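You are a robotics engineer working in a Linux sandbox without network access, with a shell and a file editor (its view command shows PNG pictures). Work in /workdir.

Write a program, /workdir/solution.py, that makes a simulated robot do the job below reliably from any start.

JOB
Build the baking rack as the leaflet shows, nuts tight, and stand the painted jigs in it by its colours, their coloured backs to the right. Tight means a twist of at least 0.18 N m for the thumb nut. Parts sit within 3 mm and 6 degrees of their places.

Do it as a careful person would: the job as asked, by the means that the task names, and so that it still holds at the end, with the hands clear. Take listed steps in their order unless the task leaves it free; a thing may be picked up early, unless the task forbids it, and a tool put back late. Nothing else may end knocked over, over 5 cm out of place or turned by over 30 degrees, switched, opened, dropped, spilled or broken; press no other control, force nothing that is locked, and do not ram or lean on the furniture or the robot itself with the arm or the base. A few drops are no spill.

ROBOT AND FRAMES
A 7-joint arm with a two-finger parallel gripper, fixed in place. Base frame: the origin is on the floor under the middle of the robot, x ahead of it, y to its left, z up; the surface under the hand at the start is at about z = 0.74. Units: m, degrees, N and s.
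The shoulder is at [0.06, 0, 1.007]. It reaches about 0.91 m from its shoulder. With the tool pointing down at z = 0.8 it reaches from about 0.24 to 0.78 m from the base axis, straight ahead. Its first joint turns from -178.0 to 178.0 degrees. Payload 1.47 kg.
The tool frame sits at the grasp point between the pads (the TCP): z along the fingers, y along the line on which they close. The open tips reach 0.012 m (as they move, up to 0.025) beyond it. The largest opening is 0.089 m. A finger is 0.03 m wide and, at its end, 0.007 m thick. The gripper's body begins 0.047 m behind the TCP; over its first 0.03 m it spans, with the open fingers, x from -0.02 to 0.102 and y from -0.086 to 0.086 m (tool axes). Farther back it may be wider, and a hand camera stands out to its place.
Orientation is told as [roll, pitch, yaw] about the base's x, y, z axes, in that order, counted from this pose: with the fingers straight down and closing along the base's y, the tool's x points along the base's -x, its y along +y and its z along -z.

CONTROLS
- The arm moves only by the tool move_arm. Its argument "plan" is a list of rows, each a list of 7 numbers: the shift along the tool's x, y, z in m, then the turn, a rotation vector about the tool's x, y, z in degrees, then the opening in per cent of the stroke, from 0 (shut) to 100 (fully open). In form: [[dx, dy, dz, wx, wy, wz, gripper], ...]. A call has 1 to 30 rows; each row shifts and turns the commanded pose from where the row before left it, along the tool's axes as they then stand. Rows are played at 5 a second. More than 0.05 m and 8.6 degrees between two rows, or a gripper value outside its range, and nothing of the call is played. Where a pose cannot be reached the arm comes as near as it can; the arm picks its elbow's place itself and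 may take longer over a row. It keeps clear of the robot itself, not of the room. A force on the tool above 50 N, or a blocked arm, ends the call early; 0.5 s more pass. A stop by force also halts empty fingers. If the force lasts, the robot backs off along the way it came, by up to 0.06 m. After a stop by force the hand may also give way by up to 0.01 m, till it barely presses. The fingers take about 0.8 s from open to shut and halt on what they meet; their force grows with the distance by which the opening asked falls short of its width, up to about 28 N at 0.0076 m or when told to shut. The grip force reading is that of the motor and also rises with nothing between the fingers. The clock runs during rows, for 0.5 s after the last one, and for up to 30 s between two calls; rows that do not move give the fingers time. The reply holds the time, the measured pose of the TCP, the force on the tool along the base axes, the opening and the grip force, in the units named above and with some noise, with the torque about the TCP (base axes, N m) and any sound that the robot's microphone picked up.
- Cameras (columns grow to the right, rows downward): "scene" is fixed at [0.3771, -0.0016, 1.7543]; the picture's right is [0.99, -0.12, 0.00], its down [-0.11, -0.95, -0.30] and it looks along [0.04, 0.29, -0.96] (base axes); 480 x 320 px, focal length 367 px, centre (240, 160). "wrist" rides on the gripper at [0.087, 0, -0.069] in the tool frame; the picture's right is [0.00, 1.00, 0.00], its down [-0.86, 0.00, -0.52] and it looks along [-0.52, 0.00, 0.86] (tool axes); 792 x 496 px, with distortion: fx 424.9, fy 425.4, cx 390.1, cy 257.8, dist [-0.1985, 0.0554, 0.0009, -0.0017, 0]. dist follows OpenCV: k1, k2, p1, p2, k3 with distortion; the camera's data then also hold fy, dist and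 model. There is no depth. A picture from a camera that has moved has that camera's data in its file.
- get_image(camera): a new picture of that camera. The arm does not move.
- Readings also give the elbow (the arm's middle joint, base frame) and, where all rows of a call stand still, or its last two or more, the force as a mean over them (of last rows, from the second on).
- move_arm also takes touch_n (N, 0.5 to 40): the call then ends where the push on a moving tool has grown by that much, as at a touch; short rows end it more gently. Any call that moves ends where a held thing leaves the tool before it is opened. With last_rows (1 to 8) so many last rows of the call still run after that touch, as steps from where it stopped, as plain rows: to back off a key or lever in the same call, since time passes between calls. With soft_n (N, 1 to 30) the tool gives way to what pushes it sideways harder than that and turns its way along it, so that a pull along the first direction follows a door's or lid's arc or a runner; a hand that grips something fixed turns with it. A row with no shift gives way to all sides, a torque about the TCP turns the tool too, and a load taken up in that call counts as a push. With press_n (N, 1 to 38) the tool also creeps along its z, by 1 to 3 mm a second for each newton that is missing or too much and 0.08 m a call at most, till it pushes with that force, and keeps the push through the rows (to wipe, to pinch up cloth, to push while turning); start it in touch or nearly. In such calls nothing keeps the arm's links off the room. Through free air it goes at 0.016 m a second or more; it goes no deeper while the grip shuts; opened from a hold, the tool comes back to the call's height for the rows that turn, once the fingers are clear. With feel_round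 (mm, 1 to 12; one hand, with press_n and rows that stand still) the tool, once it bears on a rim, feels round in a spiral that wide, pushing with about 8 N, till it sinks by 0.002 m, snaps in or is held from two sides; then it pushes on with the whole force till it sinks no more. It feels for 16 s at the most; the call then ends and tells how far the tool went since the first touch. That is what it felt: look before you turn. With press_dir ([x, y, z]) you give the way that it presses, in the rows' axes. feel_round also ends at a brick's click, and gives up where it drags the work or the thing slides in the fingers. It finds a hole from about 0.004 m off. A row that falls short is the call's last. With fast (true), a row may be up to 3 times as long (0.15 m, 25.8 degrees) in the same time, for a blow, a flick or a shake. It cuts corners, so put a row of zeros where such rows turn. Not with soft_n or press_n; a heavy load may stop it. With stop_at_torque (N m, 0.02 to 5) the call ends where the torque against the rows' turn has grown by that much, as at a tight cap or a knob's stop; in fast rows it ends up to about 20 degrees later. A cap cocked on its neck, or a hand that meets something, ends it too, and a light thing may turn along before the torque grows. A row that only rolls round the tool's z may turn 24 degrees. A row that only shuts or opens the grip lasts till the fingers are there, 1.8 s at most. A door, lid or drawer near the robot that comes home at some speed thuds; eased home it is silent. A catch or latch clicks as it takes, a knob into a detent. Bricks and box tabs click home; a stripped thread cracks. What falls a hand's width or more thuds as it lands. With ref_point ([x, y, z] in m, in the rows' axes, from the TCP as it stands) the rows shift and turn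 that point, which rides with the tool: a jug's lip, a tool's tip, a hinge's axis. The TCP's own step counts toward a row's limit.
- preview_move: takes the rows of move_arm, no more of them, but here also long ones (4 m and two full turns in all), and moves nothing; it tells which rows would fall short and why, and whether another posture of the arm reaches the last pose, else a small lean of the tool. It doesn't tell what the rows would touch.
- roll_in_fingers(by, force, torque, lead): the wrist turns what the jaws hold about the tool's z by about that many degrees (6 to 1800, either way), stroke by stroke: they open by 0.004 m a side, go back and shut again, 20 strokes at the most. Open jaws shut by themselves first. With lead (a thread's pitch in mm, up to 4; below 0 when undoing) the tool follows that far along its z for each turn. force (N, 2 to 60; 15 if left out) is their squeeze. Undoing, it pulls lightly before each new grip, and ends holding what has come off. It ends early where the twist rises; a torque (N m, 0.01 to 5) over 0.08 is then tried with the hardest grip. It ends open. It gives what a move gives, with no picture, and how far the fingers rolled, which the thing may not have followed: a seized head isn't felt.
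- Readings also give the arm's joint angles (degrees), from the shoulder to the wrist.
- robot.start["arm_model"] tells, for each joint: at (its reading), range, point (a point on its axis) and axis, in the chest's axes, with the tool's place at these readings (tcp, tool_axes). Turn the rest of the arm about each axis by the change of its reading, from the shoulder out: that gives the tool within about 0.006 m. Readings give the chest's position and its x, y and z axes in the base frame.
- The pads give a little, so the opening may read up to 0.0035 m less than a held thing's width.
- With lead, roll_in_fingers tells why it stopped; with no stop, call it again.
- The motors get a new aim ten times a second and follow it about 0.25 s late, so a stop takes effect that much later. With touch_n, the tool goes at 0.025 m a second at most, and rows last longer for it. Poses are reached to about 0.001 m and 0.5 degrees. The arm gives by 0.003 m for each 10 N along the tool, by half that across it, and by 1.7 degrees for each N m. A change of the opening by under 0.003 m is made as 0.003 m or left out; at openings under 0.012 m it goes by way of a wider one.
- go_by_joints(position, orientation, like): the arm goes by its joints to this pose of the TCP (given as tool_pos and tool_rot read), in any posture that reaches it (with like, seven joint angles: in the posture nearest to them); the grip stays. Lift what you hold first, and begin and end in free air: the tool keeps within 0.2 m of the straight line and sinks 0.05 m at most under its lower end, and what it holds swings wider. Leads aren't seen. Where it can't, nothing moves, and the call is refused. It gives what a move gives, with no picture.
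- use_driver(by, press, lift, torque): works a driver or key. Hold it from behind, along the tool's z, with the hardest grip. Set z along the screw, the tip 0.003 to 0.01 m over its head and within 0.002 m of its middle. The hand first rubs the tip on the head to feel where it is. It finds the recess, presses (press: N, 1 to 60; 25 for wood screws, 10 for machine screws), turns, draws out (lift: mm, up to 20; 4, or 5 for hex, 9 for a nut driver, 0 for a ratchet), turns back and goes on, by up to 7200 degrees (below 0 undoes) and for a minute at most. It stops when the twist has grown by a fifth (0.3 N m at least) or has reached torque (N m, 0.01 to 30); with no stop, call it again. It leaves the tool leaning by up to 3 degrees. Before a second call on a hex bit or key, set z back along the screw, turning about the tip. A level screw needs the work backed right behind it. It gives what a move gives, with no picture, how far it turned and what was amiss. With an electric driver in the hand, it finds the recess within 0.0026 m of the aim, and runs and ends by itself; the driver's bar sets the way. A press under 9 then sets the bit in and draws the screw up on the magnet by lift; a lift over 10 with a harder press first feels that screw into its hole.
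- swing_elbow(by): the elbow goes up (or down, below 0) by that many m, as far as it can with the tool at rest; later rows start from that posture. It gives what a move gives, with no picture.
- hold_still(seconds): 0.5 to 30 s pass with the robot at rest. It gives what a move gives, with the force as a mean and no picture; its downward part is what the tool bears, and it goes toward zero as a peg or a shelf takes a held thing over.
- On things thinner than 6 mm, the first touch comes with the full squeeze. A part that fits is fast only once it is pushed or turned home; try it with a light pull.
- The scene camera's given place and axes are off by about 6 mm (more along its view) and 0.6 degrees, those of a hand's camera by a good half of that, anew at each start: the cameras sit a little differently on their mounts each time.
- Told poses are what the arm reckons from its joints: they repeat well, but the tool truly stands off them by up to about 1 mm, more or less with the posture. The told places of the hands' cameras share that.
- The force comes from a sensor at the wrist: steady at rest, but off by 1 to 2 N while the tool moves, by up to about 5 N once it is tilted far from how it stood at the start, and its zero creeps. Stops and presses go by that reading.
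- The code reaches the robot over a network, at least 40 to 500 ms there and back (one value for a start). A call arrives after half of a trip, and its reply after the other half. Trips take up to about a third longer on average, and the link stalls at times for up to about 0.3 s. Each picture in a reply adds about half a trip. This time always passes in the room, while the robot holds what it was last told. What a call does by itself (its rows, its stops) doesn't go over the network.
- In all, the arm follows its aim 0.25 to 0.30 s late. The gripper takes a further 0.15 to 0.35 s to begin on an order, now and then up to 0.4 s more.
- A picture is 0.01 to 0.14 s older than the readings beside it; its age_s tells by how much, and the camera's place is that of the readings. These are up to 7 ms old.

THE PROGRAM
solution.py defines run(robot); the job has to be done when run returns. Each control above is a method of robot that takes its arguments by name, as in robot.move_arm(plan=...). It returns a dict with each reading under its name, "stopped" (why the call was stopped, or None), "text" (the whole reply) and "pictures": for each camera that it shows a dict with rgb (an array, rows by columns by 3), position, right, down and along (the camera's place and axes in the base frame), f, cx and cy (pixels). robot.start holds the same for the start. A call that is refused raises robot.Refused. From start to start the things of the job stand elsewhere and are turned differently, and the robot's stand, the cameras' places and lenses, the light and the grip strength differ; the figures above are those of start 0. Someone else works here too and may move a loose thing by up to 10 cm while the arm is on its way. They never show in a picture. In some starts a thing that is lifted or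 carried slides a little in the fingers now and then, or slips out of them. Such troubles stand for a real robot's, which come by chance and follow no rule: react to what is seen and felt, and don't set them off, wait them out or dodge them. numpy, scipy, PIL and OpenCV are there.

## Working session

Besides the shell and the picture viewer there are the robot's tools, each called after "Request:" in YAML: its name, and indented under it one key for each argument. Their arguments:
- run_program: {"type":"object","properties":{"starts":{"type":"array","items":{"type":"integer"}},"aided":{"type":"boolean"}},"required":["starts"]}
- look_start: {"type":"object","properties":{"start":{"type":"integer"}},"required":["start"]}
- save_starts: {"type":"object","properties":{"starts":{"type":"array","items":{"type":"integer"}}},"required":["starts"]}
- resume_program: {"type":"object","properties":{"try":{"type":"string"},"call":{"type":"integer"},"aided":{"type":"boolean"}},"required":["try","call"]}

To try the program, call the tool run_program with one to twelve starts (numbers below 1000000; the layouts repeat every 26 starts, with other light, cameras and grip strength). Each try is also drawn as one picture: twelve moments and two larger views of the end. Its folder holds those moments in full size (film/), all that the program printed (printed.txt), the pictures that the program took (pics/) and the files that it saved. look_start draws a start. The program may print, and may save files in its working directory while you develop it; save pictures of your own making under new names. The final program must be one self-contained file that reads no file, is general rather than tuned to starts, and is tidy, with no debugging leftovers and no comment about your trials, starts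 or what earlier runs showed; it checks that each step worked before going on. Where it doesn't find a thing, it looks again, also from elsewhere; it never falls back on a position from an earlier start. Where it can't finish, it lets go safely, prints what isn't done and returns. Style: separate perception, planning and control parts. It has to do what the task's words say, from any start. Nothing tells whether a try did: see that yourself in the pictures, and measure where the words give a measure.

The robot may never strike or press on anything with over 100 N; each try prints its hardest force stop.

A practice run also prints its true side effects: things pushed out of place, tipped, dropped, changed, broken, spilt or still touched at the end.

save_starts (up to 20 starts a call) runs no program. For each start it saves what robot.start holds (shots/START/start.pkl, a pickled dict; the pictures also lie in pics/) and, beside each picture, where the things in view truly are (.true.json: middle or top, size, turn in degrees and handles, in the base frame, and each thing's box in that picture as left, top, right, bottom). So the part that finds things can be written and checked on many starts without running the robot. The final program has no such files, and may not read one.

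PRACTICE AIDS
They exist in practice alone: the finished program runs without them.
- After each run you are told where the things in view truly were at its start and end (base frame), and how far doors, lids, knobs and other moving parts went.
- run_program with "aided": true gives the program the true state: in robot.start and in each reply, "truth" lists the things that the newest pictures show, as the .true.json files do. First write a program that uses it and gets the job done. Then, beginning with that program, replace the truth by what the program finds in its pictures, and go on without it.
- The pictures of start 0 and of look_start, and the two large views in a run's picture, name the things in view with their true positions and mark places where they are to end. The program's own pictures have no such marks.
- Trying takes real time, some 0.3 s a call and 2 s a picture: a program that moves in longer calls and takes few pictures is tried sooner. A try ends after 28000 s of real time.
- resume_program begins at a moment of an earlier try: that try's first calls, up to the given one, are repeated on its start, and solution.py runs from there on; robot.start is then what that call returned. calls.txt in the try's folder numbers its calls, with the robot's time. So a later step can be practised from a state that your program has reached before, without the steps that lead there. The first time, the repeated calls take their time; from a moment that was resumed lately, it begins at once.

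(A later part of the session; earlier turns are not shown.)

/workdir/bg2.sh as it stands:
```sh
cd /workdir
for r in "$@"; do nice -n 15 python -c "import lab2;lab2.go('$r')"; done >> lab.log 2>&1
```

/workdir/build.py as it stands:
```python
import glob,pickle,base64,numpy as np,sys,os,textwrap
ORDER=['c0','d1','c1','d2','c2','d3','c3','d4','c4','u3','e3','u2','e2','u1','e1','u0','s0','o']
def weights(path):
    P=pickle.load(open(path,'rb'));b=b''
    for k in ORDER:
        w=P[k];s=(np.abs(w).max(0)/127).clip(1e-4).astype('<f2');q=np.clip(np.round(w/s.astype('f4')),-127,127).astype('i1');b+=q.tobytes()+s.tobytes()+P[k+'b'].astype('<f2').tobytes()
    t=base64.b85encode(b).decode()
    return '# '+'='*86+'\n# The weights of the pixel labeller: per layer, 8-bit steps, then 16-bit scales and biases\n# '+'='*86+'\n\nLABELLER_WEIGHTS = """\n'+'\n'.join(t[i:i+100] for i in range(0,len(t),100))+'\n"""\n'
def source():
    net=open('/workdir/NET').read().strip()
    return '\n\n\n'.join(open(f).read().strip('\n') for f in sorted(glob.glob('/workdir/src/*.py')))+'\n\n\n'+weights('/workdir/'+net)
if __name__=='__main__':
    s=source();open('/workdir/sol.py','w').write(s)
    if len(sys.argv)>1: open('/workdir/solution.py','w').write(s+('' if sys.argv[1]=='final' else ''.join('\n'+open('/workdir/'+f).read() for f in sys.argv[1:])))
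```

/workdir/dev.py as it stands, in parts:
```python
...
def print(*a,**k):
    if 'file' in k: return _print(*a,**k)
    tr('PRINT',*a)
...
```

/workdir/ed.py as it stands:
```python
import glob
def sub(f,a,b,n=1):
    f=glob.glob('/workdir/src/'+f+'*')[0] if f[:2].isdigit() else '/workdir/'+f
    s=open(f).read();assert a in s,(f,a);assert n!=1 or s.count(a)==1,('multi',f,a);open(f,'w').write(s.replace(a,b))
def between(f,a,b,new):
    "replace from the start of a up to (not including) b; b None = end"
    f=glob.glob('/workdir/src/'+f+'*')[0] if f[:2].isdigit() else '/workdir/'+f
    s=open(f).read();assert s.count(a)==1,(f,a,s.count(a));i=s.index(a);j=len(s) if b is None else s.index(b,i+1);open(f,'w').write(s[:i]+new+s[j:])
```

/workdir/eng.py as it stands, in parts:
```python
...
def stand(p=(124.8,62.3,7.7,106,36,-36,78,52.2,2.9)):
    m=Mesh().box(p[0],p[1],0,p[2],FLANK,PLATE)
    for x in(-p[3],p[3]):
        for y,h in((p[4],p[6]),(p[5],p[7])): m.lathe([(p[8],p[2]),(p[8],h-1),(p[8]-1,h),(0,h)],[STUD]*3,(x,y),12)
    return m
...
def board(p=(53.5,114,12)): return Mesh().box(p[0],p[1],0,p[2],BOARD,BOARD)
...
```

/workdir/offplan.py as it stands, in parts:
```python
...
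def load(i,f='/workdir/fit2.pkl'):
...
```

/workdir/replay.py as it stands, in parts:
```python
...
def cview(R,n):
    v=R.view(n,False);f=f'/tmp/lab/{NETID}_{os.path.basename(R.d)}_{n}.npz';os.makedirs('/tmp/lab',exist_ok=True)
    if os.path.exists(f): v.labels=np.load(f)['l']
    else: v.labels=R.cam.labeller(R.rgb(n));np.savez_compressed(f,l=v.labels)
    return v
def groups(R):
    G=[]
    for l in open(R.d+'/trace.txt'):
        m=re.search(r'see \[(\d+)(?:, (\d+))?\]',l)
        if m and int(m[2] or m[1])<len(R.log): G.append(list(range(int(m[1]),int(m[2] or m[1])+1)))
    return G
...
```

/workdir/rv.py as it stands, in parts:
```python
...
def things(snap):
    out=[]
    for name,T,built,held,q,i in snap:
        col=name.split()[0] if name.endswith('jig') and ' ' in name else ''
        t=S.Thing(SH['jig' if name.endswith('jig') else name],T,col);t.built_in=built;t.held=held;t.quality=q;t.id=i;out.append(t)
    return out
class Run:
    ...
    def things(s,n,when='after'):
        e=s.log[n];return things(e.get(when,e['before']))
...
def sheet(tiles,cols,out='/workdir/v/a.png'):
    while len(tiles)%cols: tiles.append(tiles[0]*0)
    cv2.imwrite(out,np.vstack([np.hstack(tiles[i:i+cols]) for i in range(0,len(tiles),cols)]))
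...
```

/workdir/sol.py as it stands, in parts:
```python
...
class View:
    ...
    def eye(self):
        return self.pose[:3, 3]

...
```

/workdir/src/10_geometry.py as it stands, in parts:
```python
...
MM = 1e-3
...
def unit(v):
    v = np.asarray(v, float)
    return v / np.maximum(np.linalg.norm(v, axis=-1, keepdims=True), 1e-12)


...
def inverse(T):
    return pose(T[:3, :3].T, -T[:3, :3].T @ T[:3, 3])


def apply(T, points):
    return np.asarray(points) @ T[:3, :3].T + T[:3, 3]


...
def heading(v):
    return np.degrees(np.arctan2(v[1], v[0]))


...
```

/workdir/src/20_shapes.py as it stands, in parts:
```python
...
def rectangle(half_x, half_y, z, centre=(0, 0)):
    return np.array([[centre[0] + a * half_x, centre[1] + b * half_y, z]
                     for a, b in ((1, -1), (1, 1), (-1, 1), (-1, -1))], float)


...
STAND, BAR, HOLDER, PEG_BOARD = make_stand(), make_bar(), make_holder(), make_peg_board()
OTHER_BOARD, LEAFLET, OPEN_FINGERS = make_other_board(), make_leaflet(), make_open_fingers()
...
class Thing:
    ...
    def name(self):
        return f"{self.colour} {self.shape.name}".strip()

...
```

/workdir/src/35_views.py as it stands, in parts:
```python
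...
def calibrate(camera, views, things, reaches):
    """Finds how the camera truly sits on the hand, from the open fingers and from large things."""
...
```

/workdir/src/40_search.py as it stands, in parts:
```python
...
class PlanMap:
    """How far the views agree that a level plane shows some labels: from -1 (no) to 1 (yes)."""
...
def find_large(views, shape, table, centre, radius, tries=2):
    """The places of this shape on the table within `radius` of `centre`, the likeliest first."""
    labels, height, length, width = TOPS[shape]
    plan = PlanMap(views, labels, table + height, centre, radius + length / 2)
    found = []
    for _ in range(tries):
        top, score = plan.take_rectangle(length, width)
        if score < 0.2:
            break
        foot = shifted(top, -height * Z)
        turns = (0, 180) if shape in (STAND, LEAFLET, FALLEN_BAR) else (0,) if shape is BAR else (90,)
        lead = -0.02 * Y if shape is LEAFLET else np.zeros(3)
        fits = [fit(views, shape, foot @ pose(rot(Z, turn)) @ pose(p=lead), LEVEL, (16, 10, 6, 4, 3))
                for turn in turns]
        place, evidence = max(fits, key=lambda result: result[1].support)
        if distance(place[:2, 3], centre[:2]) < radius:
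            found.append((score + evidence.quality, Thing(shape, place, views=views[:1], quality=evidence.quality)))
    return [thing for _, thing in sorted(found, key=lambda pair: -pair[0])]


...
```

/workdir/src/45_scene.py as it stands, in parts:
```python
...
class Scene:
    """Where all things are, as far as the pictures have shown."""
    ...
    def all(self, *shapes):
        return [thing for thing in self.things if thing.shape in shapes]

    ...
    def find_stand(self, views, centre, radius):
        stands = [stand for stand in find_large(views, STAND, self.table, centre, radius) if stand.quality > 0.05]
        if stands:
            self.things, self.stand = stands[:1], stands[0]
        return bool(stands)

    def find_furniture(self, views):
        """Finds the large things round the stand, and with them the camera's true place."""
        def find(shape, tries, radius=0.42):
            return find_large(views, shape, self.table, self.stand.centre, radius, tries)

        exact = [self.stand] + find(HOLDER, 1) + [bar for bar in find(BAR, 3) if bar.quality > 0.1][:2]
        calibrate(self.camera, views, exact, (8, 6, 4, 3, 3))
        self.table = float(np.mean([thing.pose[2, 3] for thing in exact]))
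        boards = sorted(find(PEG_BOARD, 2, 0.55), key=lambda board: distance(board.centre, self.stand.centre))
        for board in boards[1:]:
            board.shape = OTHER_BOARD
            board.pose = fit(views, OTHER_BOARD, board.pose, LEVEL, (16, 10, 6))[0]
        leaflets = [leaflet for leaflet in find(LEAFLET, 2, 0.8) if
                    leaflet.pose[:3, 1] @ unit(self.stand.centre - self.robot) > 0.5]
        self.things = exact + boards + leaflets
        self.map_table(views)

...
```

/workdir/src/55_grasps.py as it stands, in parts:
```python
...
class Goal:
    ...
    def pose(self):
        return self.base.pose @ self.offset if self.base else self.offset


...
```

```bash
cd /workdir; sed -n 1,70p src/20_shapes.py; grep -n "^def " src/10_geometry.py; cat dev.py replay.py; cat rv.py | head -60
```

```text
# ======================================================================================
# Models of the things (dimensions in millimetres)
# ======================================================================================

# What a pixel can show, one bit each.
(FLOOR, TABLE, WOOD, PAPER, PLATE, HOLDER_TOP, BAR_TOP, FLANK, HOLE, STUD, BRASS, BRASS_END, KNURL,
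 NUT_TOP, BELLY, EYE, WIRE, BLUE, BRONZE, PINK, GREEN, FINGER) = (1 << bit for bit in range(22))
COLOURS = {"blue": BLUE, "bronze": BRONZE, "pink": PINK, "green": GREEN}
PAINT = BLUE | BRONZE | PINK | GREEN
BRIGHT_METAL = HOLDER_TOP | BAR_TOP
GREY_METAL = PLATE | FLOOR                        # from close by, the two look alike

PLATE_HEIGHT = 8
STUD_X = 106
BAR_HEIGHT, EAR_THICKNESS, BAR_WIDTH = 28, 10, 18
BAR_SLOTS = (-72, -36, 0, 36, 72)
HOLDER_HEIGHT = 30
HOLDER_SLOTS = tuple(itertools.product((-22, 22), (-92, -46, 0, 46, 92)))
NUT_HEIGHT, NUT_WIDTH = 15, 25
SPACER_WIDTH = 14
JIG_THICKNESS = 12
JIG_HEAD = np.array([-4.5, 0, 23]) * MM          # where a jig's head is thickest
JIG_HOOK = np.array([4, 0, -38.5]) * MM          # the lowest point of its hook
JIG_IN_SLOT = pose(rot(Y, -7), np.array([-8.5, 0, 14]) * MM)   # seen from the mouth of the slot
JIG_ENTERING = pose(rot(Y, -4), np.array([-6, 0, 14]) * MM)    # with its hook in the slot's middle
JIG_EDGES = pose(rot(Y, 9), np.array([-4.6, 0, 22]) * MM)      # x runs across its head, belly to back
FACET_ANGLE = 13.5            # belly and back are ridges: pinched there, a jig spins onto a facet


def by_the_edges(hold):
    """Whether a tool with this pose in a jig's frame pinches its belly and its back."""
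    return abs(hold[0, 1]) > 0.7


def spin_in(hold):
    x, y, _ = JIG_EDGES[:3, :3].T @ hold[:3, 1]
    return np.degrees(np.arctan(y / x))


def facet_of(hold):
    return 1 if spin_in(hold) > 0 else -1


def on_facet(hold, side):
    """The hold on a jig's edges once the jig has spun onto the facet on this side of its back."""
    return JIG_EDGES @ pose(rot(Z, side * FACET_ANGLE - spin_in(hold))) @ inverse(JIG_EDGES) @ hold


def circle(radius, z, centre=(0, 0), count=20):
    angles = np.arange(count) * 2 * np.pi / count
    return np.column_stack([centre[0] + radius * np.cos(angles),
                            centre[1] + radius * np.sin(angles), np.full(count, z)])


def rectangle(half_x, half_y, z, centre=(0, 0)):
    return np.array([[centre[0] + a * half_x, centre[1] + b * half_y, z]
                     for a, b in ((1, -1), (1, 1), (-1, 1), (-1, -1))], float)


def spread_over(quads, spacing):
    """Points all over four-cornered faces, about `spacing` apart."""
    points = []
    for a, b, c, d in quads:
        u, v = (np.linspace(0, 1, int(max(distance(p, q), distance(r, s)) / spacing) + 2)[:, None]
                for p, q, r, s in ((a, b, d, c), (a, d, b, c)))
        near, far = a + u * (b - a), d + u * (c - d)
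        points.append((near + v[:, None] * (far - near)).reshape(-1, 3))
    return np.vstack(points)


10:def unit(v):
15:def rot(axis, degrees):
19:def rotvec(R):
23:def turn_onto(a, b):
28:def pose(R=None, p=(0, 0, 0)):
36:def flat_pose(x, y, z, yaw):
40:def level(T, z):
44:def rigid(T):
49:def inverse(T):
53:def apply(T, points):
57:def shifted(T, offset):
61:def twist(step):
66:def axes_from(z, x):
73:def angle_between(a, b):
77:def heading(v):
81:def direction(degrees):
85:def distance(a, b):
89:def turn_between(A, B):
93:def blend(A, B, share):
import os,pickle,time,traceback,sys,json
cv2.setNumThreads(1)
_C=open('moves.txt','w',buffering=1);_J=open('joints.txt','w',buffering=1);_T=open('trace.txt','w',buffering=1);_LOG=[];_W=[None];_c0=time.process_time()
def tr(*a):
    w=_W[0];print('%4.0f %3.0f'%(w.arm.reading['t'] if w else 0,time.process_time()-_c0),*a,file=_T)
def mmv(v): return (np.asarray(v)*1e3).round(1).tolist()
def tilt(T): return round(np.degrees(np.arccos(-T[2,2]*.9999)))
def desc(p):
    if p is None: return 'None'
    n=f'{p.part.name}@{mmv(apply(inverse(_W[0].scene.stand.pose),p.part.centre))} up{p.part.pose[2,2]:.2f} q{p.part.quality:.2f} '
    if isinstance(p,Slide): return n+f"{'pull' if p.grasp else 'drag'}{distance(p.end[:3,3],p.pick.tool[:3,3])*1e3:.0f}/{p.cost:.1f}"
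    if isinstance(p,Tightening): return n+'tighten'
    if isinstance(p,Roll): return n+'roll/%.1f'%p.cost
    return n+f"{'F' if p.goal.final else p.goal.base.shape.name[0].upper() if p.goal.base else 'T'}{tilt(p.pick.tool)}>{tilt(p.place.tool)}/{p.cost:.1f} {p.grasp.family[:2]} pad{PAD_POINTS[p.grasp.family[2]].tolist()} open{(p.pick.opening-p.grasp.width)*1e3:.0f}"
def wrap(cls,name,after):
    f=getattr(cls,name)
    def g(self,*a,**k):
        try: r=f(self,*a,**k)
        except (Trouble,Stale) as e:
            if not getattr(e,'seen',0): e.seen=1;tr('  !!',name,type(e).__name__,e)
            raise
        after(self,r,*a,**k);return r
    setattr(cls,name,g)
def snap(w): return [(t.name,t.pose.copy(),t.built_in,t is w.held,t.quality,id(t)) for t in w.scene.things]
def _pic(w,v):
    v.n=len(_LOG);_LOG.append(dict(t=w.arm.reading['t'],told=v.told,tool=v.tool,width=w.arm.width,corr=w.camera.correction,before=snap(w),hold=w.hold if w.held else None,truth=_TR[0],caller=sys._getframe(2).f_code.co_name,table=w.scene.table,posture=w.arm.posture))
wrap(Scout,'picture',_pic)
_up=Scene.update
def _update(sc,views,held=None):
    old={t:t.centre.copy() for t in sc.things};r=_up(sc,views,held);w=_W[0]
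    msg=[f'-{t.name}' for t in old if t not in sc.things]+[f'+{t.name}{mmv(apply(inverse(sc.stand.pose),t.centre))}q{t.quality:.2f}' for t in sc.things if t not in old]+[f'~{t.name}{mmv(t.centre-old[t])}q{t.quality:.2f}' for t in sc.things if t in old and distance(t.centre,old[t])>1.2e-3]
    tr('    see',[v.n for v in views][::max(1,len(views)-1)],'stand q%.2f'%sc.stand.quality,*msg)
    for v in views: _LOG[v.n]['after']=snap(w)
    if len(views)>1: pickle.dump(_LOG,open('log.pkl','wb'))
    return r
Scene.update=_update
_fh=find_hold
def find_hold(view,shape,hold):
    h,q=_fh(view,shape,hold);A,B=inverse(hold),inverse(h);c=JIG_HEAD if shape is JIG else np.zeros(3)
    tr('    hold',view.n,mmv(apply(B,c)-apply(A,c)),np.degrees(rotvec(B[:3,:3]@A[:3,:3].T)).round(1).tolist(),'q%.2f'%q)
    return (hold,q) if os.path.exists('/workdir/NOHOLD') else (h,q)
wrap(Strategy,'next_move',lambda s,r,pl:tr('PLAN',len(pl),pl[0].name.split(' (')[0],'::',desc(r)))
wrap(Worker,'lower',lambda s,r,*a,**k:r and tr('    lower short',round(r*1e3,1),s.arm.force.round(1).tolist(),sys._getframe(2).f_code.co_name))
wrap(Worker,'grip',lambda s,r,m:tr('  grip w%.1f f%.0f'%(s.arm.width*1e3,s.arm.reading['grasp_force'])))
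wrap(Worker,'seat',lambda s,r,g,t,wd:tr('  seat',r,mmv(s.arm.tool[:3,3]-t[:3,3]),s.arm.force.round(1).tolist()))
wrap(Worker,'transfer',lambda s,r,m:m.goal.final and tr('  result',mmv(apply(inverse(s.scene.stand.pose),m.part.centre)),'q%.2f'%m.part.quality,'misfit %.2f'%min(misfit(m.part,p,s.scene.stand) for st in leaflet_steps() for p in st if p.shape is m.part.shape)))
for n in('approach','travel','recover','drag','pull','deliver'): wrap(Worker,n,lambda *a,**k:0)
_call=Arm.call
def _c(a,control,**k):
    z=a.tool[2,3];q0=a.posture
    if a.reading['t']>_CAP[0]: raise TimeoutError
    try: _call(a,control,**k)
    except Trouble as e:
        if control=='go_by_joints': print('NO',q0.round().tolist(),np.round(k['like']).tolist(),str(e)[25:60],file=_J)
        raise
    print('%.1f'%a.reading['t'],control,len(k.get('plan',())),{x:y for x,y in k.items() if x in('touch_n','press_n','feel_round','soft_n')},mmv(np.sum(k['plan'],0)[:3]) if 'plan' in k else '',mmv(a.tool[:3,3]),a.force.round(1).tolist(),'w%.1f'%(a.width*1e3),(a.stopped or '')[:60],'|',a.reading['text'].split('t:')[0][:150].replace('\n',' ') if not a.stopped else '',file=_C)
    if control=='go_by_joints': print('OK',q0.round().tolist(),np.round(k['like']).tolist(),a.posture.round().tolist(),file=_J)
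    if control=='roll_in_fingers': tr('    roll',a.reading.get('fingers rolled'),'dz%.1f'%((a.tool[2,3]-z)*1e3),a.stopped)
    elif 'feel_round' in k: tr('    feel dz%.1f'%((a.tool[2,3]-z)*1e3),a.stopped)
    elif a.stopped and 'touch_n' not in k: tr('    stop',control,a.stopped)
Arm.call=_c
wrap(Job,'search',lambda s,r:tr('SEARCH lost',s.scene.lost))
wrap(Scout,'first_survey',lambda s,r:tr('SURVEY',mmv(s.camera.correction[:3,3]),np.degrees(rotvec(s.camera.correction[:3,:3])).round(2),'table %.1f'%(s.scene.table*1e3),'missing',s.scene.missing(),[(t.name,round(float(t.quality),2)) for t in s.scene.things if t.shape not in SMALL_PARTS]))
_TR=[None];_CAP=[3500];_print=print
def print(*a,**k):
    if 'file' in k: return _print(*a,**k)
    tr('PRINT',*a)
def run(robot):
    _gi=robot.get_image
    def gi(**k):
        r=_gi(**k);_TR[0]=r.get('truth');return r
    robot.get_image=gi
    job=Job(robot);_W[0]=job.worker
    try:
        try: job.do()
        except Trouble as e: print('Giving up',e)
        job.leave()
    except TimeoutError: _print('TIME')
    except Exception: tr(traceback.format_exc());_print(traceback.format_exc()[-300:])
    pickle.dump(_LOG,open('log.pkl','wb'));tr('END');_print('cpu %.0f pics %d undone %d'%(time.process_time()-_c0,len(_LOG),sum(not p.part for st in job.steps for p in st)))
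"""replay.py RUN.. : redo all scene updates of a run with the present code; errors against the truth"""
import sys,re,os,pickle,hashlib,time,numpy as np
os.environ['OMP_NUM_THREADS']='1'
from rv import *
from sol import *
def mid(t): return apply(t.pose,(0,0,{BAR:.014,STAND:.039,FALLEN_BAR:.009}.get(t.shape,0)))
def tname(t): return {BAR:'slotted bar',FALLEN_BAR:'slotted bar',STAND:'baking stand',NUT:'thumb nut'}.get(t.shape,t.name.replace('jig','bait fish jig'))
def mmv(v): return (np.asarray(v)*1e3).round(1).tolist()
NETID=hashlib.md5(S.LABELLER_WEIGHTS.encode()).hexdigest()[:6]
def cview(R,n):
    v=R.view(n,False);f=f'/tmp/lab/{NETID}_{os.path.basename(R.d)}_{n}.npz';os.makedirs('/tmp/lab',exist_ok=True)
    if os.path.exists(f): v.labels=np.load(f)['l']
    else: v.labels=R.cam.labeller(R.rgb(n));np.savez_compressed(f,l=v.labels)
    return v
def groups(R):
    G=[]
    for l in open(R.d+'/trace.txt'):
        m=re.search(r'see \[(\d+)(?:, (\d+))?\]',l)
        if m and int(m[2] or m[1])<len(R.log): G.append(list(range(int(m[1]),int(m[2] or m[1])+1)))
    return G
def replay(r,verbose=True,upto=9999,hook=None):
    R=Run(r);G=groups(R);R.cam.correction=np.eye(4);sc=Scene(R.cam,np.array([.06,0,1.007]));V=[cview(R,n) for n in G[0]]
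    st=[t for t in R.things(G[0][0]) if t.shape is STAND][0]
    calibrate(R.cam,V[:2],[],(30,20,12,6,3));assert sc.find_stand(V[:2],st.centre,.27) or sc.find_stand(V[:4],st.centre,.27)
    sc.find_furniture(V[:6]);sc.find_furniture(V);prev=None;seen={};stats=dict(n=0,lost=0,bad=0,e=[],removed=0,ghost=0)
    for g in G:
        if g[0]>upto: break
        held=None
        if prev is not None:
            V=[cview(R,n) for n in g];B={t.id:t for t in R.things(g[0],'before')}
            for t in prev:
                b=B.get(t.id)
                if b is not None and not b.held and b.built_in==t.built_in and np.allclose(b.pose,t.pose,atol=1e-5): continue
                m=min((m for m in sc.things if m.shape is t.shape and m not in done),key=lambda m:distance(m.centre,t.centre),default=None)
                if m is not None and distance(m.centre,t.centre)>.02: m=None
                if b is None:
                    if m: sc.things.remove(m)
                    continue
                if m is None: m=Thing(b.shape,b.pose,b.colour);sc.things.append(m)
                if b.shape is not STAND and not b.built_in: m.views=[];m.handled+=1
                m.pose,m.built_in=b.pose,b.built_in;done.append(m)
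                if b.held: held=m;m.pose=[a for a in R.things(g[0]) if a.held][0].pose
        old={t:t.centre.copy() for t in sc.things}
        if hook: hook(R,sc,g,V)
        sc.update(V,held);prev=R.things(g[-1]);done=[];out=[]
        out+=[f'-{t.name}' for t in old if t not in sc.things];stats['removed']+=len(out)
        out+=[f'+{t.name}{mmv(apply(inverse(sc.stand.pose),t.centre))}q{t.quality:.2f}' for t in sc.things if t not in old and g is not G[0]]
        T=[u for u in R.log[g[-1]]['truth'] or [] if any(k in u['name'] for k in('jig','spacer','thumb','slotted','baking stand')) and max(u['size'])<.3]
        for u in T:
            t=min((t for t in sc.things if tname(t)==u['name']),key=lambda t:distance(mid(t),u['centre']),default=None)
            if held and tname(held)==u['name'] and distance(mid(held),u['centre'])<.02 or t and t.built_in: continue
            e=None if t is None else mid(t)-u['centre'];key=(u['name'],tuple(np.round(np.array(u['centre'])*200)));stats['n']+=1
            if e is None or np.linalg.norm(e)>.015: m='LOST';stats['lost']+=1
            else:
                a=angle_between(t.pose[:3,2],Z);da=abs(a-u['tilt']) if t.shape in(JIG,NUT) else 0 if t.shape is FALLEN_BAR else abs(min(a,180-a)-min(u['tilt'],180-u['tilt']))
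                m=f"{mmv(e)}/{da:.0f}q{t.quality:.2f}" if np.linalg.norm(e)>(.003 if t.shape is JIG else .0022) or da>8 else '';stats['bad']+=bool(m);stats['e'].append(np.linalg.norm(e))
            if m!=seen.get(key,'') and not(m and m!='LOST' and seen.get(key,'') not in('','LOST')): out.append(f"{u['name'].replace('bait fish ','').replace('thumb ','')}@{np.round(apply(inverse(sc.stand.pose),u['centre'])*1e3).astype(int).tolist()}t{u['tilt']:.0f}:{m or 'ok'}")
            seen[key]=m
        if out and verbose: print(g[0],g[-1] if len(g)>1 else '',f'miss{sc.missing()}',' '.join(out).replace(', ',','))
    stats['e']=round(float(np.mean(stats['e']))*1e3,2);print(r,stats,'cpu %.0f'%time.process_time(),flush=True);return R,sc
if __name__=='__main__':
    for r in sys.argv[1:]:
        if r[0]!='-': replay(r,'-q' not in sys.argv)
"""rv.py RUN n n n ... [-l] [-b] [-c x0,y0,x1,y1]: pictures with believed outlines (after; -b before), -l adds label maps"""
import sys,pickle,glob,cv2,numpy as np,os
sys.path.insert(0,'/workdir')
import sol as S,vis
SH={s.name:s for s in (S.STAND,S.BAR,S.HOLDER,S.PEG_BOARD,S.OTHER_BOARD,S.LEAFLET,S.FALLEN_BAR,*S.SMALL_PARTS)}
START=pickle.load(open('/workdir/shots/0/start.pkl','rb'))
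def rundir(r): return glob.glob('/workdir/runs/%s*'%r)[0] if '_' not in r else '/workdir/runs/%03d_start%s'%(int(r.split('_')[0]),r.split('_')[1].replace('start',''))
def things(snap):
    out=[]
    for name,T,built,held,q,i in snap:
        col=name.split()[0] if name.endswith('jig') and ' ' in name else ''
        t=S.Thing(SH['jig' if name.endswith('jig') else name],T,col);t.built_in=built;t.held=held;t.quality=q;t.id=i;out.append(t)
    return out
class Run:
    def __init__(s,r):
        s.d=rundir(r);s.log=pickle.load(open(s.d+'/log.pkl','rb'));s.files=sorted(f for f in glob.glob(s.d+'/pics/*_wrist.png') if not os.path.basename(f).startswith('000_'))
        s.files.sort(key=lambda f:int(os.path.basename(f).split('_')[0]))
        s.cam=S.WristCamera(START);s.cam.correction=s.log[-1]['corr'];s.cam.mount=S.inverse(s.log[0]['tool'])@s.log[0]['told']
    def rgb(s,n): return cv2.imread(s.files[n])[...,::-1]
    def view(s,n,label=True):
        v=S.View.__new__(S.View);v.camera=s.cam;v.told=s.log[n]['told'];v.tool=s.log[n]['tool'];v.n=n
        if label: v.labels=s.cam.labeller(s.rgb(n))
        return v
    def things(s,n,when='after'):
        e=s.log[n];return things(e.get(when,e['before']))
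def draw(im,v,ths,k=1,col=None):
    for t in ths:
        if t.shape is S.LEAFLET: continue
        p=t.shape.outline(S.apply(S.inverse(t.pose),v.eye))[0];px,ok=v.project(S.apply(t.pose,p))
        for x,y in px[ok]: cv2.circle(im,(int((x+.5)*k),int((y+.5)*k)),1,col or((0,0,255) if getattr(t,'held',0) else (0,255,0)),-1)
def sheet(tiles,cols,out='/workdir/v/a.png'):
    while len(tiles)%cols: tiles.append(tiles[0]*0)
    cv2.imwrite(out,np.vstack([np.hstack(tiles[i:i+cols]) for i in range(0,len(tiles),cols)]))
if __name__=='__main__':
    a=sys.argv[1:];R=Run(a[0]);crop=(0,0,792,496)
    if '-c' in a: i=a.index('-c');crop=eval(a[i+1]);del a[i:i+2]
    ns=[int(x) for x in a[1:] if x[0]!='-'];tiles=[];x0,y0,x1,y1=crop
    for n in ns:
        v=R.view(n,'-l' in a);im=R.rgb(n)[...,::-1].copy()
        if '-n' not in a: draw(im,v,R.things(n,'before' if '-b' in a else 'after'))
        ims=[im]+([np.array(vis.PAL,np.uint8)[v.labels[0]][...,::-1].copy()] if '-l' in a else [])
        for im in ims:
            im=im[y0:y1,x0:x1].copy();cv2.putText(im,str(n),(3,16),0,.6,(255,255,255),2);tiles.append(im)
    sheet(tiles,max(2,1600//(x1-x0)//2*2))
```

```bash
cd /workdir; cat wmap.py; ls runs | tail -45 | tr '\n' ' '; python - <<'E'
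import pickle,glob,numpy as np
from rv import *
from sol import *
for f in sorted(glob.glob('shots/*/pics/000_scene.true.json'),key=lambda f:int(f.split('/')[1]))[:2]:
    import json
    d=json.load(open(f));print(f,[ (t['name'],t.get('centre') or t.get('top')) for t in (d if isinstance(d,list) else d['things'])][:20])
E
```

```text
import sys,rv,numpy as np,cv2,sol as S
tiles=[]
for r in sys.argv[1:]:
    R=rv.Run(r);n=next(k for k,e in enumerate(R.log) if 'after' not in e or e['before']and e['caller']!='views_of') if 0 else 18
    V=[R.view(k) for k in range(n)];th=R.things(17);st=[t for t in th if t.shape is S.STAND][0];tb=R.log[20]['table']
    P=S.PlanMap(V,S.WOOD,tb+.012,st.centre,.65);im=cv2.cvtColor(np.uint8((P.values+1)*127),cv2.COLOR_GRAY2BGR)
    for t in th:
        for p in t.skin[::40]:
            c=np.round((p-P.origin)/P.CELL).astype(int);
            if t.shape is not S.PEG_BOARD: cv2.circle(im,(int(c[0]),int(c[1])),0,(0,0,255) if t.shape in(S.SHORT_SPACER,S.LONG_SPACER) else (0,160,0),-1)
    for k in range(3): T,sc=P.take_rectangle(.229,.106);print(r,k,round(sc,2),(S.apply(S.inverse(st.pose),T[:3,3])*1e3).round())
    im=im[::-1].copy();cv2.putText(im,r,(3,16),0,.6,(255,255,0),1);tiles.append(im)
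rv.sheet(tiles,4)
016_start15 016_start3 017_start0 018_start26 018_start27 018_start29 018_start30 018_start40 018_start41 019_start0 019_start26 020_start54 020_start58 020_start59 020_start60 020_start63 020_start64 020_start67 020_start72 020_start74 020_start76 021_start101 021_start102 021_start79 021_start82 021_start84 021_start86 021_start87 021_start90 021_start91 021_start93 021_start95 021_start96 022_start104 022_start105 022_start107 022_start108 022_start109 022_start113 022_start114 022_start117 022_start118 022_start120 022_start121 022_start122 shots/0/pics/000_scene.true.json [('baking stand', [0.522, 0.269, 0.779]), ('slotted bar', [0.381, 0.115, 0.754]), ('short spacer', [0.53, 0.399, 0.752]), ('short spacer', [0.648, -0.059, 0.752]), ('slotted bar', [0.429, 0.21, 0.754]), ('long spacer', [0.729, 0.097, 0.765]), ('long spacer', [0.695, 0.184, 0.777]), ('blue bait fish jig', [0.372, 0.415, 0.784]), ('bronze bait fish jig', [0.226, 0.31, 0.745]), ('pink bait fish jig', [0.44, 0.424, 0.745]), ('bronze bait fish jig', [0.308, 0.413, 0.784]), ('blue bait fish jig', [0.276, 0.224, 0.745]), ('bronze bait fish jig', [0.482, 0.463, 0.745]), ('green bait fish jig', [0.339, 0.382, 0.784]), ('pink bait fish jig', [0.149, 0.305, 0.745]), ('green bait fish jig', [0.34, 0.446, 0.784])]
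shots/1/pics/000_scene.true.json [('baking stand', [0.535, 0.382, 0.779]), ('slotted bar', [0.368, 0.198, 0.754]), ('short spacer', [0.74, 0.178, 0.752]), ('short spacer', [0.697, 0.096, 0.752]), ('slotted bar', [0.416, 0.25, 0.754]), ('long spacer', [0.718, 0.119, 0.765]), ('long spacer', [0.469, 0.06, 0.765]), ('blue bait fish jig', [0.372, 0.486, 0.784]), ('bronze bait fish jig', [0.22, 0.4, 0.745]), ('pink bait fish jig', [0.404, 0.518, 0.784]), ('bronze bait fish jig', [0.308, 0.484, 0.784]), ('blue bait fish jig', [0.237, 0.304, 0.745]), ('bronze bait fish jig', [0.354, 0.625, 0.743]), ('green bait fish jig', [0.425, 0.322, 0.745]), ('pink bait fish jig', [0.187, 0.366, 0.745]), ('green bait fish jig', [0.34, 0.517, 0.784])]
```

```bash
cd /workdir; pkill -f bg2.sh; pkill -f "import lab2"; ls data | grep -c j22_; ls data | grep j22_ | cut -d_ -f2 | sort | uniq -c; ls /tmp/lab | cut -d_ -f1 | sort | uniq -c
cat > furn.py <<'E'
"furn.py RUN..: the furniture as the present code finds it"
from replay import *
tiles=[]
for r in sys.argv[1:]:
    R=Run(r);G=groups(R);R.cam.correction=np.eye(4);sc=Scene(R.cam,np.array([.06,0,1.007]));V=[cview(R,n) for n in G[0]]
    st=[t for t in R.things(G[0][0]) if t.shape is STAND][0]
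    calibrate(R.cam,V[:2],[],(30,20,12,6,3));assert sc.find_stand(V[:2],st.centre,.27) or sc.find_stand(V[:4],st.centre,.27)
    sc.find_furniture(V);I=inverse(sc.stand.pose)
    print(r,[(t.name[:5],np.round(apply(I,t.centre)[:2]*1e3).astype(int).tolist(),round(heading(I[:3,:3]@t.pose[:3,0])%180),round(float(t.quality),2)) for t in sc.all(PEG_BOARD,OTHER_BOARD,LEAFLET)],flush=True)
    c=sc.all(PEG_BOARD)[0].centre;c=c+.1*unit((c-sc.stand.centre)*(1,1,0))
    P=PlanMap(V,WOOD,sc.table+.012,c,.3,TABLE|FLOOR|PAPER);im=cv2.cvtColor(np.uint8((P.values+1)*127),cv2.COLOR_GRAY2BGR)
    for t in sc.all(PEG_BOARD,OTHER_BOARD):
        q=np.round((apply(t.pose,rectangle(*(t.shape.boxes[0][1][:2]/MM),12)*MM)-P.origin)[:,:2]/P.CELL).astype(np.int32);cv2.polylines(im,[q],True,(0,0,255) if t.shape is OTHER_BOARD else (0,200,0))
    im=cv2.resize(im[::-1].copy(),(200,200));cv2.putText(im,r,(3,16),0,.5,(255,255,0),1);tiles.append(im)
sheet(tiles,6)
E
python - <<'E'
from ed import *
sub('40','''    plan = PlanMap(views, labels, table + height, centre, radius + length / 2)
''','''    against = TABLE | FLOOR | PAPER if labels == WOOD else -1     # the boards are crowded with things
    plan = PlanMap(views, labels, table + height, centre, radius + length / 2, against)
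''')
between('45','        boards = sorted(find(PEG_BOARD','        leaflets = ','''        boards = find(PEG_BOARD, 2, 0.3)[:1]
        for beside in [board.centre * (1, 1, 0) for board in boards]:
            beyond = beside + 0.19 * unit(beside - self.stand.centre * (1, 1, 0))
            boards += find_large(views, OTHER_BOARD, self.table, beyond, 0.09)[:1]
''')
E
python build.py; time python furn.py 22_104 22_105 22_107 22_108 22_109 22_113 22_114 22_117 22_118 22_120 22_121 22_122
```

```text
492
     38 104
    137 105
    106 108
    107 120
    104 121
    681 3a00fb
22_104 [('peg b', [196, -34], 1, 0.25), ('other', [411, -56], 0, 0.3), ('leafl', [-14, 124], 0, 0.62), ('leafl', [-18, 163], 175, -0.02)]
22_105 [('peg b', [210, -82], 2, 0.3), ('other', [436, -77], 3, 0.29), ('leafl', [3, 85], 3, 0.62), ('leafl', [621, 114], 3, 0.63)]
22_107 [('peg b', [-198, 37], 173, 0.37), ('other', [-400, 78], 175, 0.39), ('leafl', [6, -140], 175, 0.57), ('leafl', [1, -186], 176, -0.03)]
22_108 [('peg b', [219, -81], 179, 0.35), ('other', [448, -116], 179, 0.35), ('leafl', [27, 77], 179, 0.57), ('leafl', [31, 130], 178, -0.02)]
22_109 [('peg b', [213, -55], 0, 0.27), ('other', [426, -70], 0, 0.35), ('leafl', [114, 97], 3, 0.58)]
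22_113 [('peg b', [224, -89], 178, 0.28), ('leafl', [1, 113], 0, 0.63), ('leafl', [3, 161], 0, 0.0)]
22_114 [('peg b', [207, -57], 180, 0.35), ('other', [404, -87], 177, 0.28), ('leafl', [-10, 116], 177, 0.6), ('leafl', [-9, 152], 177, 0.0)]
22_117 [('peg b', [213, -55], 0, 0.34), ('other', [425, -70], 0, 0.34), ('leafl', [2, 113], 0, 0.54)]
22_118 [('peg b', [212, -108], 180, 0.36), ('leafl', [1, 113], 0, 0.64)]
22_120 [('peg b', [203, -66], 2, 0.31), ('other', [420, -80], 1, 0.19), ('leafl', [-7, 96], 1, 0.6)]
22_121 [('peg b', [213, -4], 179, 0.3), ('other', [438, -50], 178, 0.28), ('leafl', [21, 146], 178, 0.58), ('leafl', [10, 189], 179, -0.02)]
22_122 [('peg b', [208, -49], 2, 0.3), ('other', [425, -69], 0, 0.28), ('leafl', [1, 113], 0, 0.66)]
real	1m42.970s
user	2m31.563s
sys	0m2.612s
```

View /workdir/v/a.png

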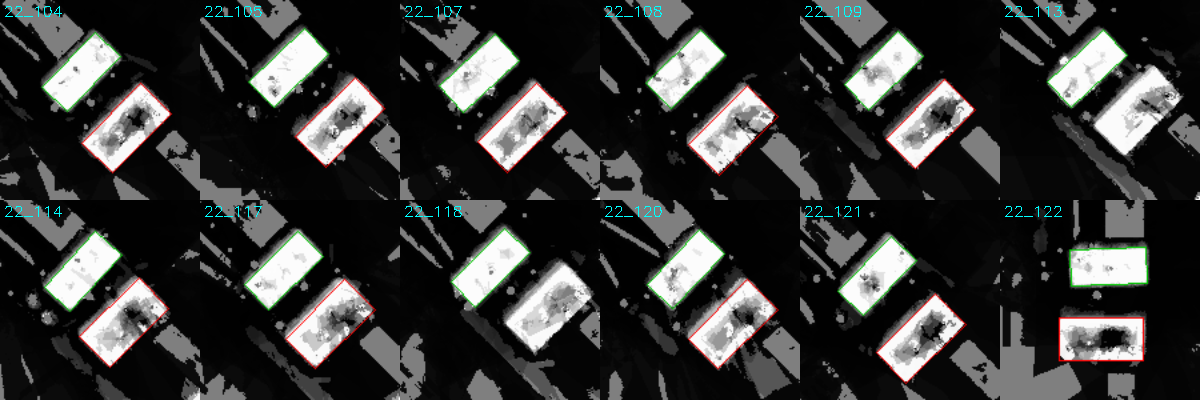

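```bash
cd /workdir; python - <<'E'
from ed import *
between('45','        boards = find(PEG_BOARD','        leaflets = ','''        boards = find(PEG_BOARD, 2, 0.32)[:1]
        if boards:                                # the other job's board lies beyond it
            side = np.sign((boards[0].centre - self.stand.centre) @ self.stand.pose[:3, 0])
            beyond = boards[0].centre + 0.215 * side * self.stand.pose[:3, 0]
            boards += find_large(views, OTHER_BOARD, self.table, beyond, 0.11)[:1]
''')
E
python build.py; (python furn.py 22_113 22_118 21_79 21_82 21_84 21_86 21_87 21_90 21_91 21_93 21_95 21_96 21_101 21_102 20_54 20_58 20_59 20_60 20_63 20_64 20_67 20_72 20_74 20_76) | cut -c1-150
```

```text
22_113 [('peg b', [224, -89], 178, 0.28), ('other', [425, -70], 0, 0.35), ('leafl', [1, 113], 0, 0.63), ('leafl', [3, 161], 0, 0.0)]
22_118 [('peg b', [212, -108], 180, 0.36), ('other', [425, -69], 0, 0.37), ('leafl', [1, 113], 0, 0.64)]Traceback (most recent call last):
  File "/workdir/furn.py", line 5, in <module>
    R=Run(r);G=groups(R);R.cam.correction=np.eye(4);sc=Scene(R.cam,np.array([.06,0,1.007]));V=[cview(R,n) for n in G[0]]
                                                                                                                   ~^^^
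IndexError: list index out of range
```

```bash
cd /workdir; for d in runs/01[89]_* runs/020_* runs/021_*; do [ -d $d ] && echo -n "$(basename $d):$(grep -c 'see \[' $d/trace.txt)/$(ls $d/pics | wc -l) "; done; echo; (python furn.py 20_54 20_58 20_59 20_60 20_63 20_64 20_67 20_72 20_74 20_76 18_29 18_41) 2>&1| cut -c1-150
```

```text
018_start26:53/254 018_start27:239/696 018_start29:325/980 018_start30:297/900 018_start40:119/356 018_start41:335/1034 019_start0:/8 019_start26:/24 020_start54:149/404 020_start58:176/762 020_start59:53/258 020_start60:130/360 020_start63:252/676 020_start64:96/308 020_start67:167/474 020_start72:245/706 020_start74:77/358 020_start76:216/660 021_start101:69/234 021_start102:0/90 021_start79:0/96 021_start82:3/44 021_start84:62/214 021_start86:72/244 021_start87:71/234 021_start90:73/246 021_start91:0/98 021_start93:46/214 021_start95:0/90 021_start96:0/98 
20_54 [('peg b', [207, -56], 179, 0.28), ('other', [414, -70], 178, 0.34), ('leafl', [-4, 126], 178, 0.68), ('leafl', [-7, 179], 178, -0.06)]
20_58 [('peg b', [-229, 105], 178, 0.32), ('other', [-443, 105], 178, 0.3), ('leafl', [-23, -90], 178, 0.56), ('leafl', [-26, -135], 179, -0.04)]
20_59 [('peg b', [234, -39], 7, 0.39), ('other', [426, -70], 0, 0.39), ('leafl', [0, 113], 0, 0.61), ('leafl', [-4, 141], 177, 0.0)]
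20_60 [('peg b', [212, -16], 177, 0.3), ('other', [425, -70], 0, 0.41), ('leafl', [1, 113], 0, 0.57), ('leafl', [-1, 168], 179, 0.02)]
20_63 [('peg b', [203, -77], 179, 0.39), ('other', [416, -97], 178, 0.33), ('leafl', [-12, 90], 178, 0.63), ('leafl', [-14, 123], 177, -0.0)]
20_64 [('peg b', [210, -40], 0, 0.29), ('other', [421, -55], 180, 0.4), ('leafl', [-2, 128], 0, 0.61), ('leafl', [-2, 172], 176, -0.03)]
20_67 [('peg b', [214, -25], 2, 0.38), ('other', [433, -79], 178, 0.34), ('leafl', [15, 113], 179, 0.65), ('leafl', [12, 162], 178, -0.03)]
20_72 [('peg b', [211, -78], 173, 0.34), ('other', [427, -97], 176, 0.32), ('leafl', [16, 115], 176, 0.49), ('leafl', [21, 163], 176, -0.03)]
20_74 [('peg b', [205, -44], 3, 0.26), ('other', [416, -46], 3, 0.24), ('leafl', [22, 103], 4, 0.5), ('leafl', [16, 157], 4, -0.04)]
20_76 [('peg b', [203, -59], 0, 0.27), ('other', [415, -70], 180, 0.3), ('leafl', [-10, 113], 180, 0.59), ('leafl', [633, 114], 0, 0.49)]
18_29 [('peg b', [-198, 37], 173, 0.33), ('other', [-400, 79], 175, 0.38), ('leafl', [6, -140], 175, 0.58), ('leafl', [9, -188], 177, -0.04)]
18_41 [('peg b', [214, -24], 2, 0.32), ('other', [435, -80], 179, 0.4), ('leafl', [15, 113], 179, 0.63), ('leafl', [12, 159], 177, -0.04)]grep: runs/019_start0/trace.txt: No such file or directory
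grep: runs/019_start26/trace.txt: No such file or directory
```

```bash
cd /workdir; cat seats.py; python seats.py 022 | cut -c1-220 | head -90
```

```text
import sys,re,glob
for d in sorted(glob.glob('runs/%s_*'%sys.argv[1])):
    out=[];cur=None
    for l in open(d+'/trace.txt'):
        if 'PLAN' in l:
            if cur and cur[1]: out.append(cur)
            m=re.search(r' jig@.* ([FHS]\d+>\d+)/.*\(\(.(\w)',l);cur=[l.split()[0]+m[1]+m[2],''] if m else None
        elif cur:
            if 'lower short' in l and 'probe' in l: cur[1]+='%d '%round(float(l.split()[4]))
            elif ' seat ' in l: cur[1]+='T' if 'True' in l else 'F '
    if cur and cur[1]: out.append(cur)
    print(d[-3:],'clean',sum(c[1]=='T' for c in out),'of',len(out),*['%s:%s;'%tuple(c) for c in out if c[1]!='T'])
104 clean 9 of 14 1464H62>29e:11 11 11 F 11 11 11 11 11 F T; 1571F1>3f:10 12 T; 1622H62>29e:11 11 11 F 11 11 11 9 11 F T; 2353F1>3f:8 11 T; 2450H28>59e:10 T;
105 clean 14 of 17 1538H45>44e:7 7 9 F 9 9 9 F 7 7 10 7 9 F 9 9 9 9 T; 1673F6>3f:10 4 10 F T; 2117H26>59e:10 10 10 F 10 10 8 F 10 10 10 10 9 F 7 7 9 6 9 F T;
107 clean 0 of 0
108 clean 15 of 23 1336F3>5e:12 12 8 F 11 11 11 F 10 11 8 12 8 F 11 11 11 8 11 F T; 1572H61>29e:11 11 11 F 11 11 11 8 11 F T; 1704H61>29e:10 8 10 F 10 10 10 F 8 8 10 7 10 F T; 1834H61>29e:11 11 10 F 11 11 10 9 11 F 11 11
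109 clean 0 of 0
113 clean 0 of 0
114 clean 7 of 15 67H3>74e:12 12 11 F 11 12 11 F 10 T; 1714F6>3f:11 10 T; 1965F1>3f:10 12 T; 2562H18>74e:9 T; 2640F3>3f:6 7 6 F 6 6 9 F 6 6 10 8 10 F 6 6 8 7 10 F T; 3012F2>5e:12 12 10 F 12 10 12 F 11 11 11 T; 3241H39>78
117 clean 13 of 14 1948H61>29e:7 7 8 F 9 9 9 F 7 8 9 8 9 F 8 8 8 8 8 F T;
118 clean 0 of 0
120 clean 10 of 15 1397F12>74e:9 T; 1498F1>3f:1 T; 1832F1>3f:4 11 1 T; 1883F2>3f:5 8 4 F 7 10 5 F 8 10 T; 2091F1>3f:1 10 T;
121 clean 13 of 15 1538F1>3f:9 11 T; 1744F1>3f:9 T;
122 clean 0 of 0
```

```bash
cd /workdir; cat tpose.py | head -70; cat hv.py
```

```text
from scipy.optimize import least_squares
def tpose(u,start,pri):
    "pose of a jig that agrees with truth entry u, near start (pri = weight matrix); gives pose, cost"
    W=np.linalg.cholesky(pri).T
    def f(x):
        T=stepped(start,x);fl=np.hypot(*T[:2,0])
        return np.concatenate([(T[:3,3]-u['centre'])/4e-4,[fl*((heading(T[:3,0])-u['yaw']+180)%360-180)/.5,(angle_between(T[:3,2],Z)-u['tilt'])/.5],W@x])
    r=least_squares(f,np.r_[u['centre']-start[:3,3],1e-3,1e-3,1e-3],x_scale=[1e-3]*3+[.02]*3,max_nfev=25);return stepped(start,r.x),2*r.cost
def jig_options(u,old):
    "poses of a loose jig that agree with the truth"
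    Y0=flat_pose(*u['centre'],u['yaw']);S=[shifted(old,u['centre']-old[:3,3])] if old is not None else []
    if u['tilt']<35: S+=[Y0@pose(rot(Y,-max(u['tilt'],1)))]+([Y0@pose(rot(a,u['tilt'])) for a in(X,-X,Y)] if abs(u['tilt']-7)>2 else [])
    else: S+=[Y0@pose(rot(X,s*u['tilt'])@rot(Z,-s*r)) for s in(1,-1) for r in ((1.5,) if u['centre'][2]<.7465 else (1.5,35,-35))]
    out=[tpose(u,T,trust(.01,4)) for T in S];return [T for T,c in out if c<25]
def held_pose(u,tool,hold):
    opts=[hold]+([on_facet(hold,facet_of(hold)),on_facet(hold,-facet_of(hold))] if by_the_edges(hold) else [])
    opts=opts[1:] or opts;pri=trust((.004,.001,.005),(2,12,2),tool[:3,:3])
    R=[tpose(u,tool@inverse(h)@np.eye(4),pri) for h in opts];return min(((T,c+3*k) for k,(T,c) in enumerate(R)),key=lambda r:r[1])
"hv.py RUN:n ... in-hand crops with believed hold (red)"
import sys,rv,cv2,numpy as np,sol as S,vis
tiles=[];C={}
for a in sys.argv[1:]:
    r,n=a.split(':');n=int(n);R=C.setdefault(r,None) or rv.Run(r);C[r]=R;v=R.view(n);e=R.log[n]
    t=[t for t in R.things(n,'before') if t.held][0];t.pose=e['tool']@S.inverse(e['hold'])
    x0,y0,x1,y1=270,150,530,496
    im=np.uint8(255*(R.rgb(n)[...,::-1]/255.)**.7).copy();rv.draw(im,v,[t]);lab=np.array(vis.PAL,np.uint8)[v.labels[0]].copy()
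    for i in(im,lab):
        i=i[y0:y1,x0:x1].copy();cv2.putText(i,a[3:],(3,16),0,.5,(255,255,255),1);tiles.append(i)
rv.sheet(tiles,6)
```

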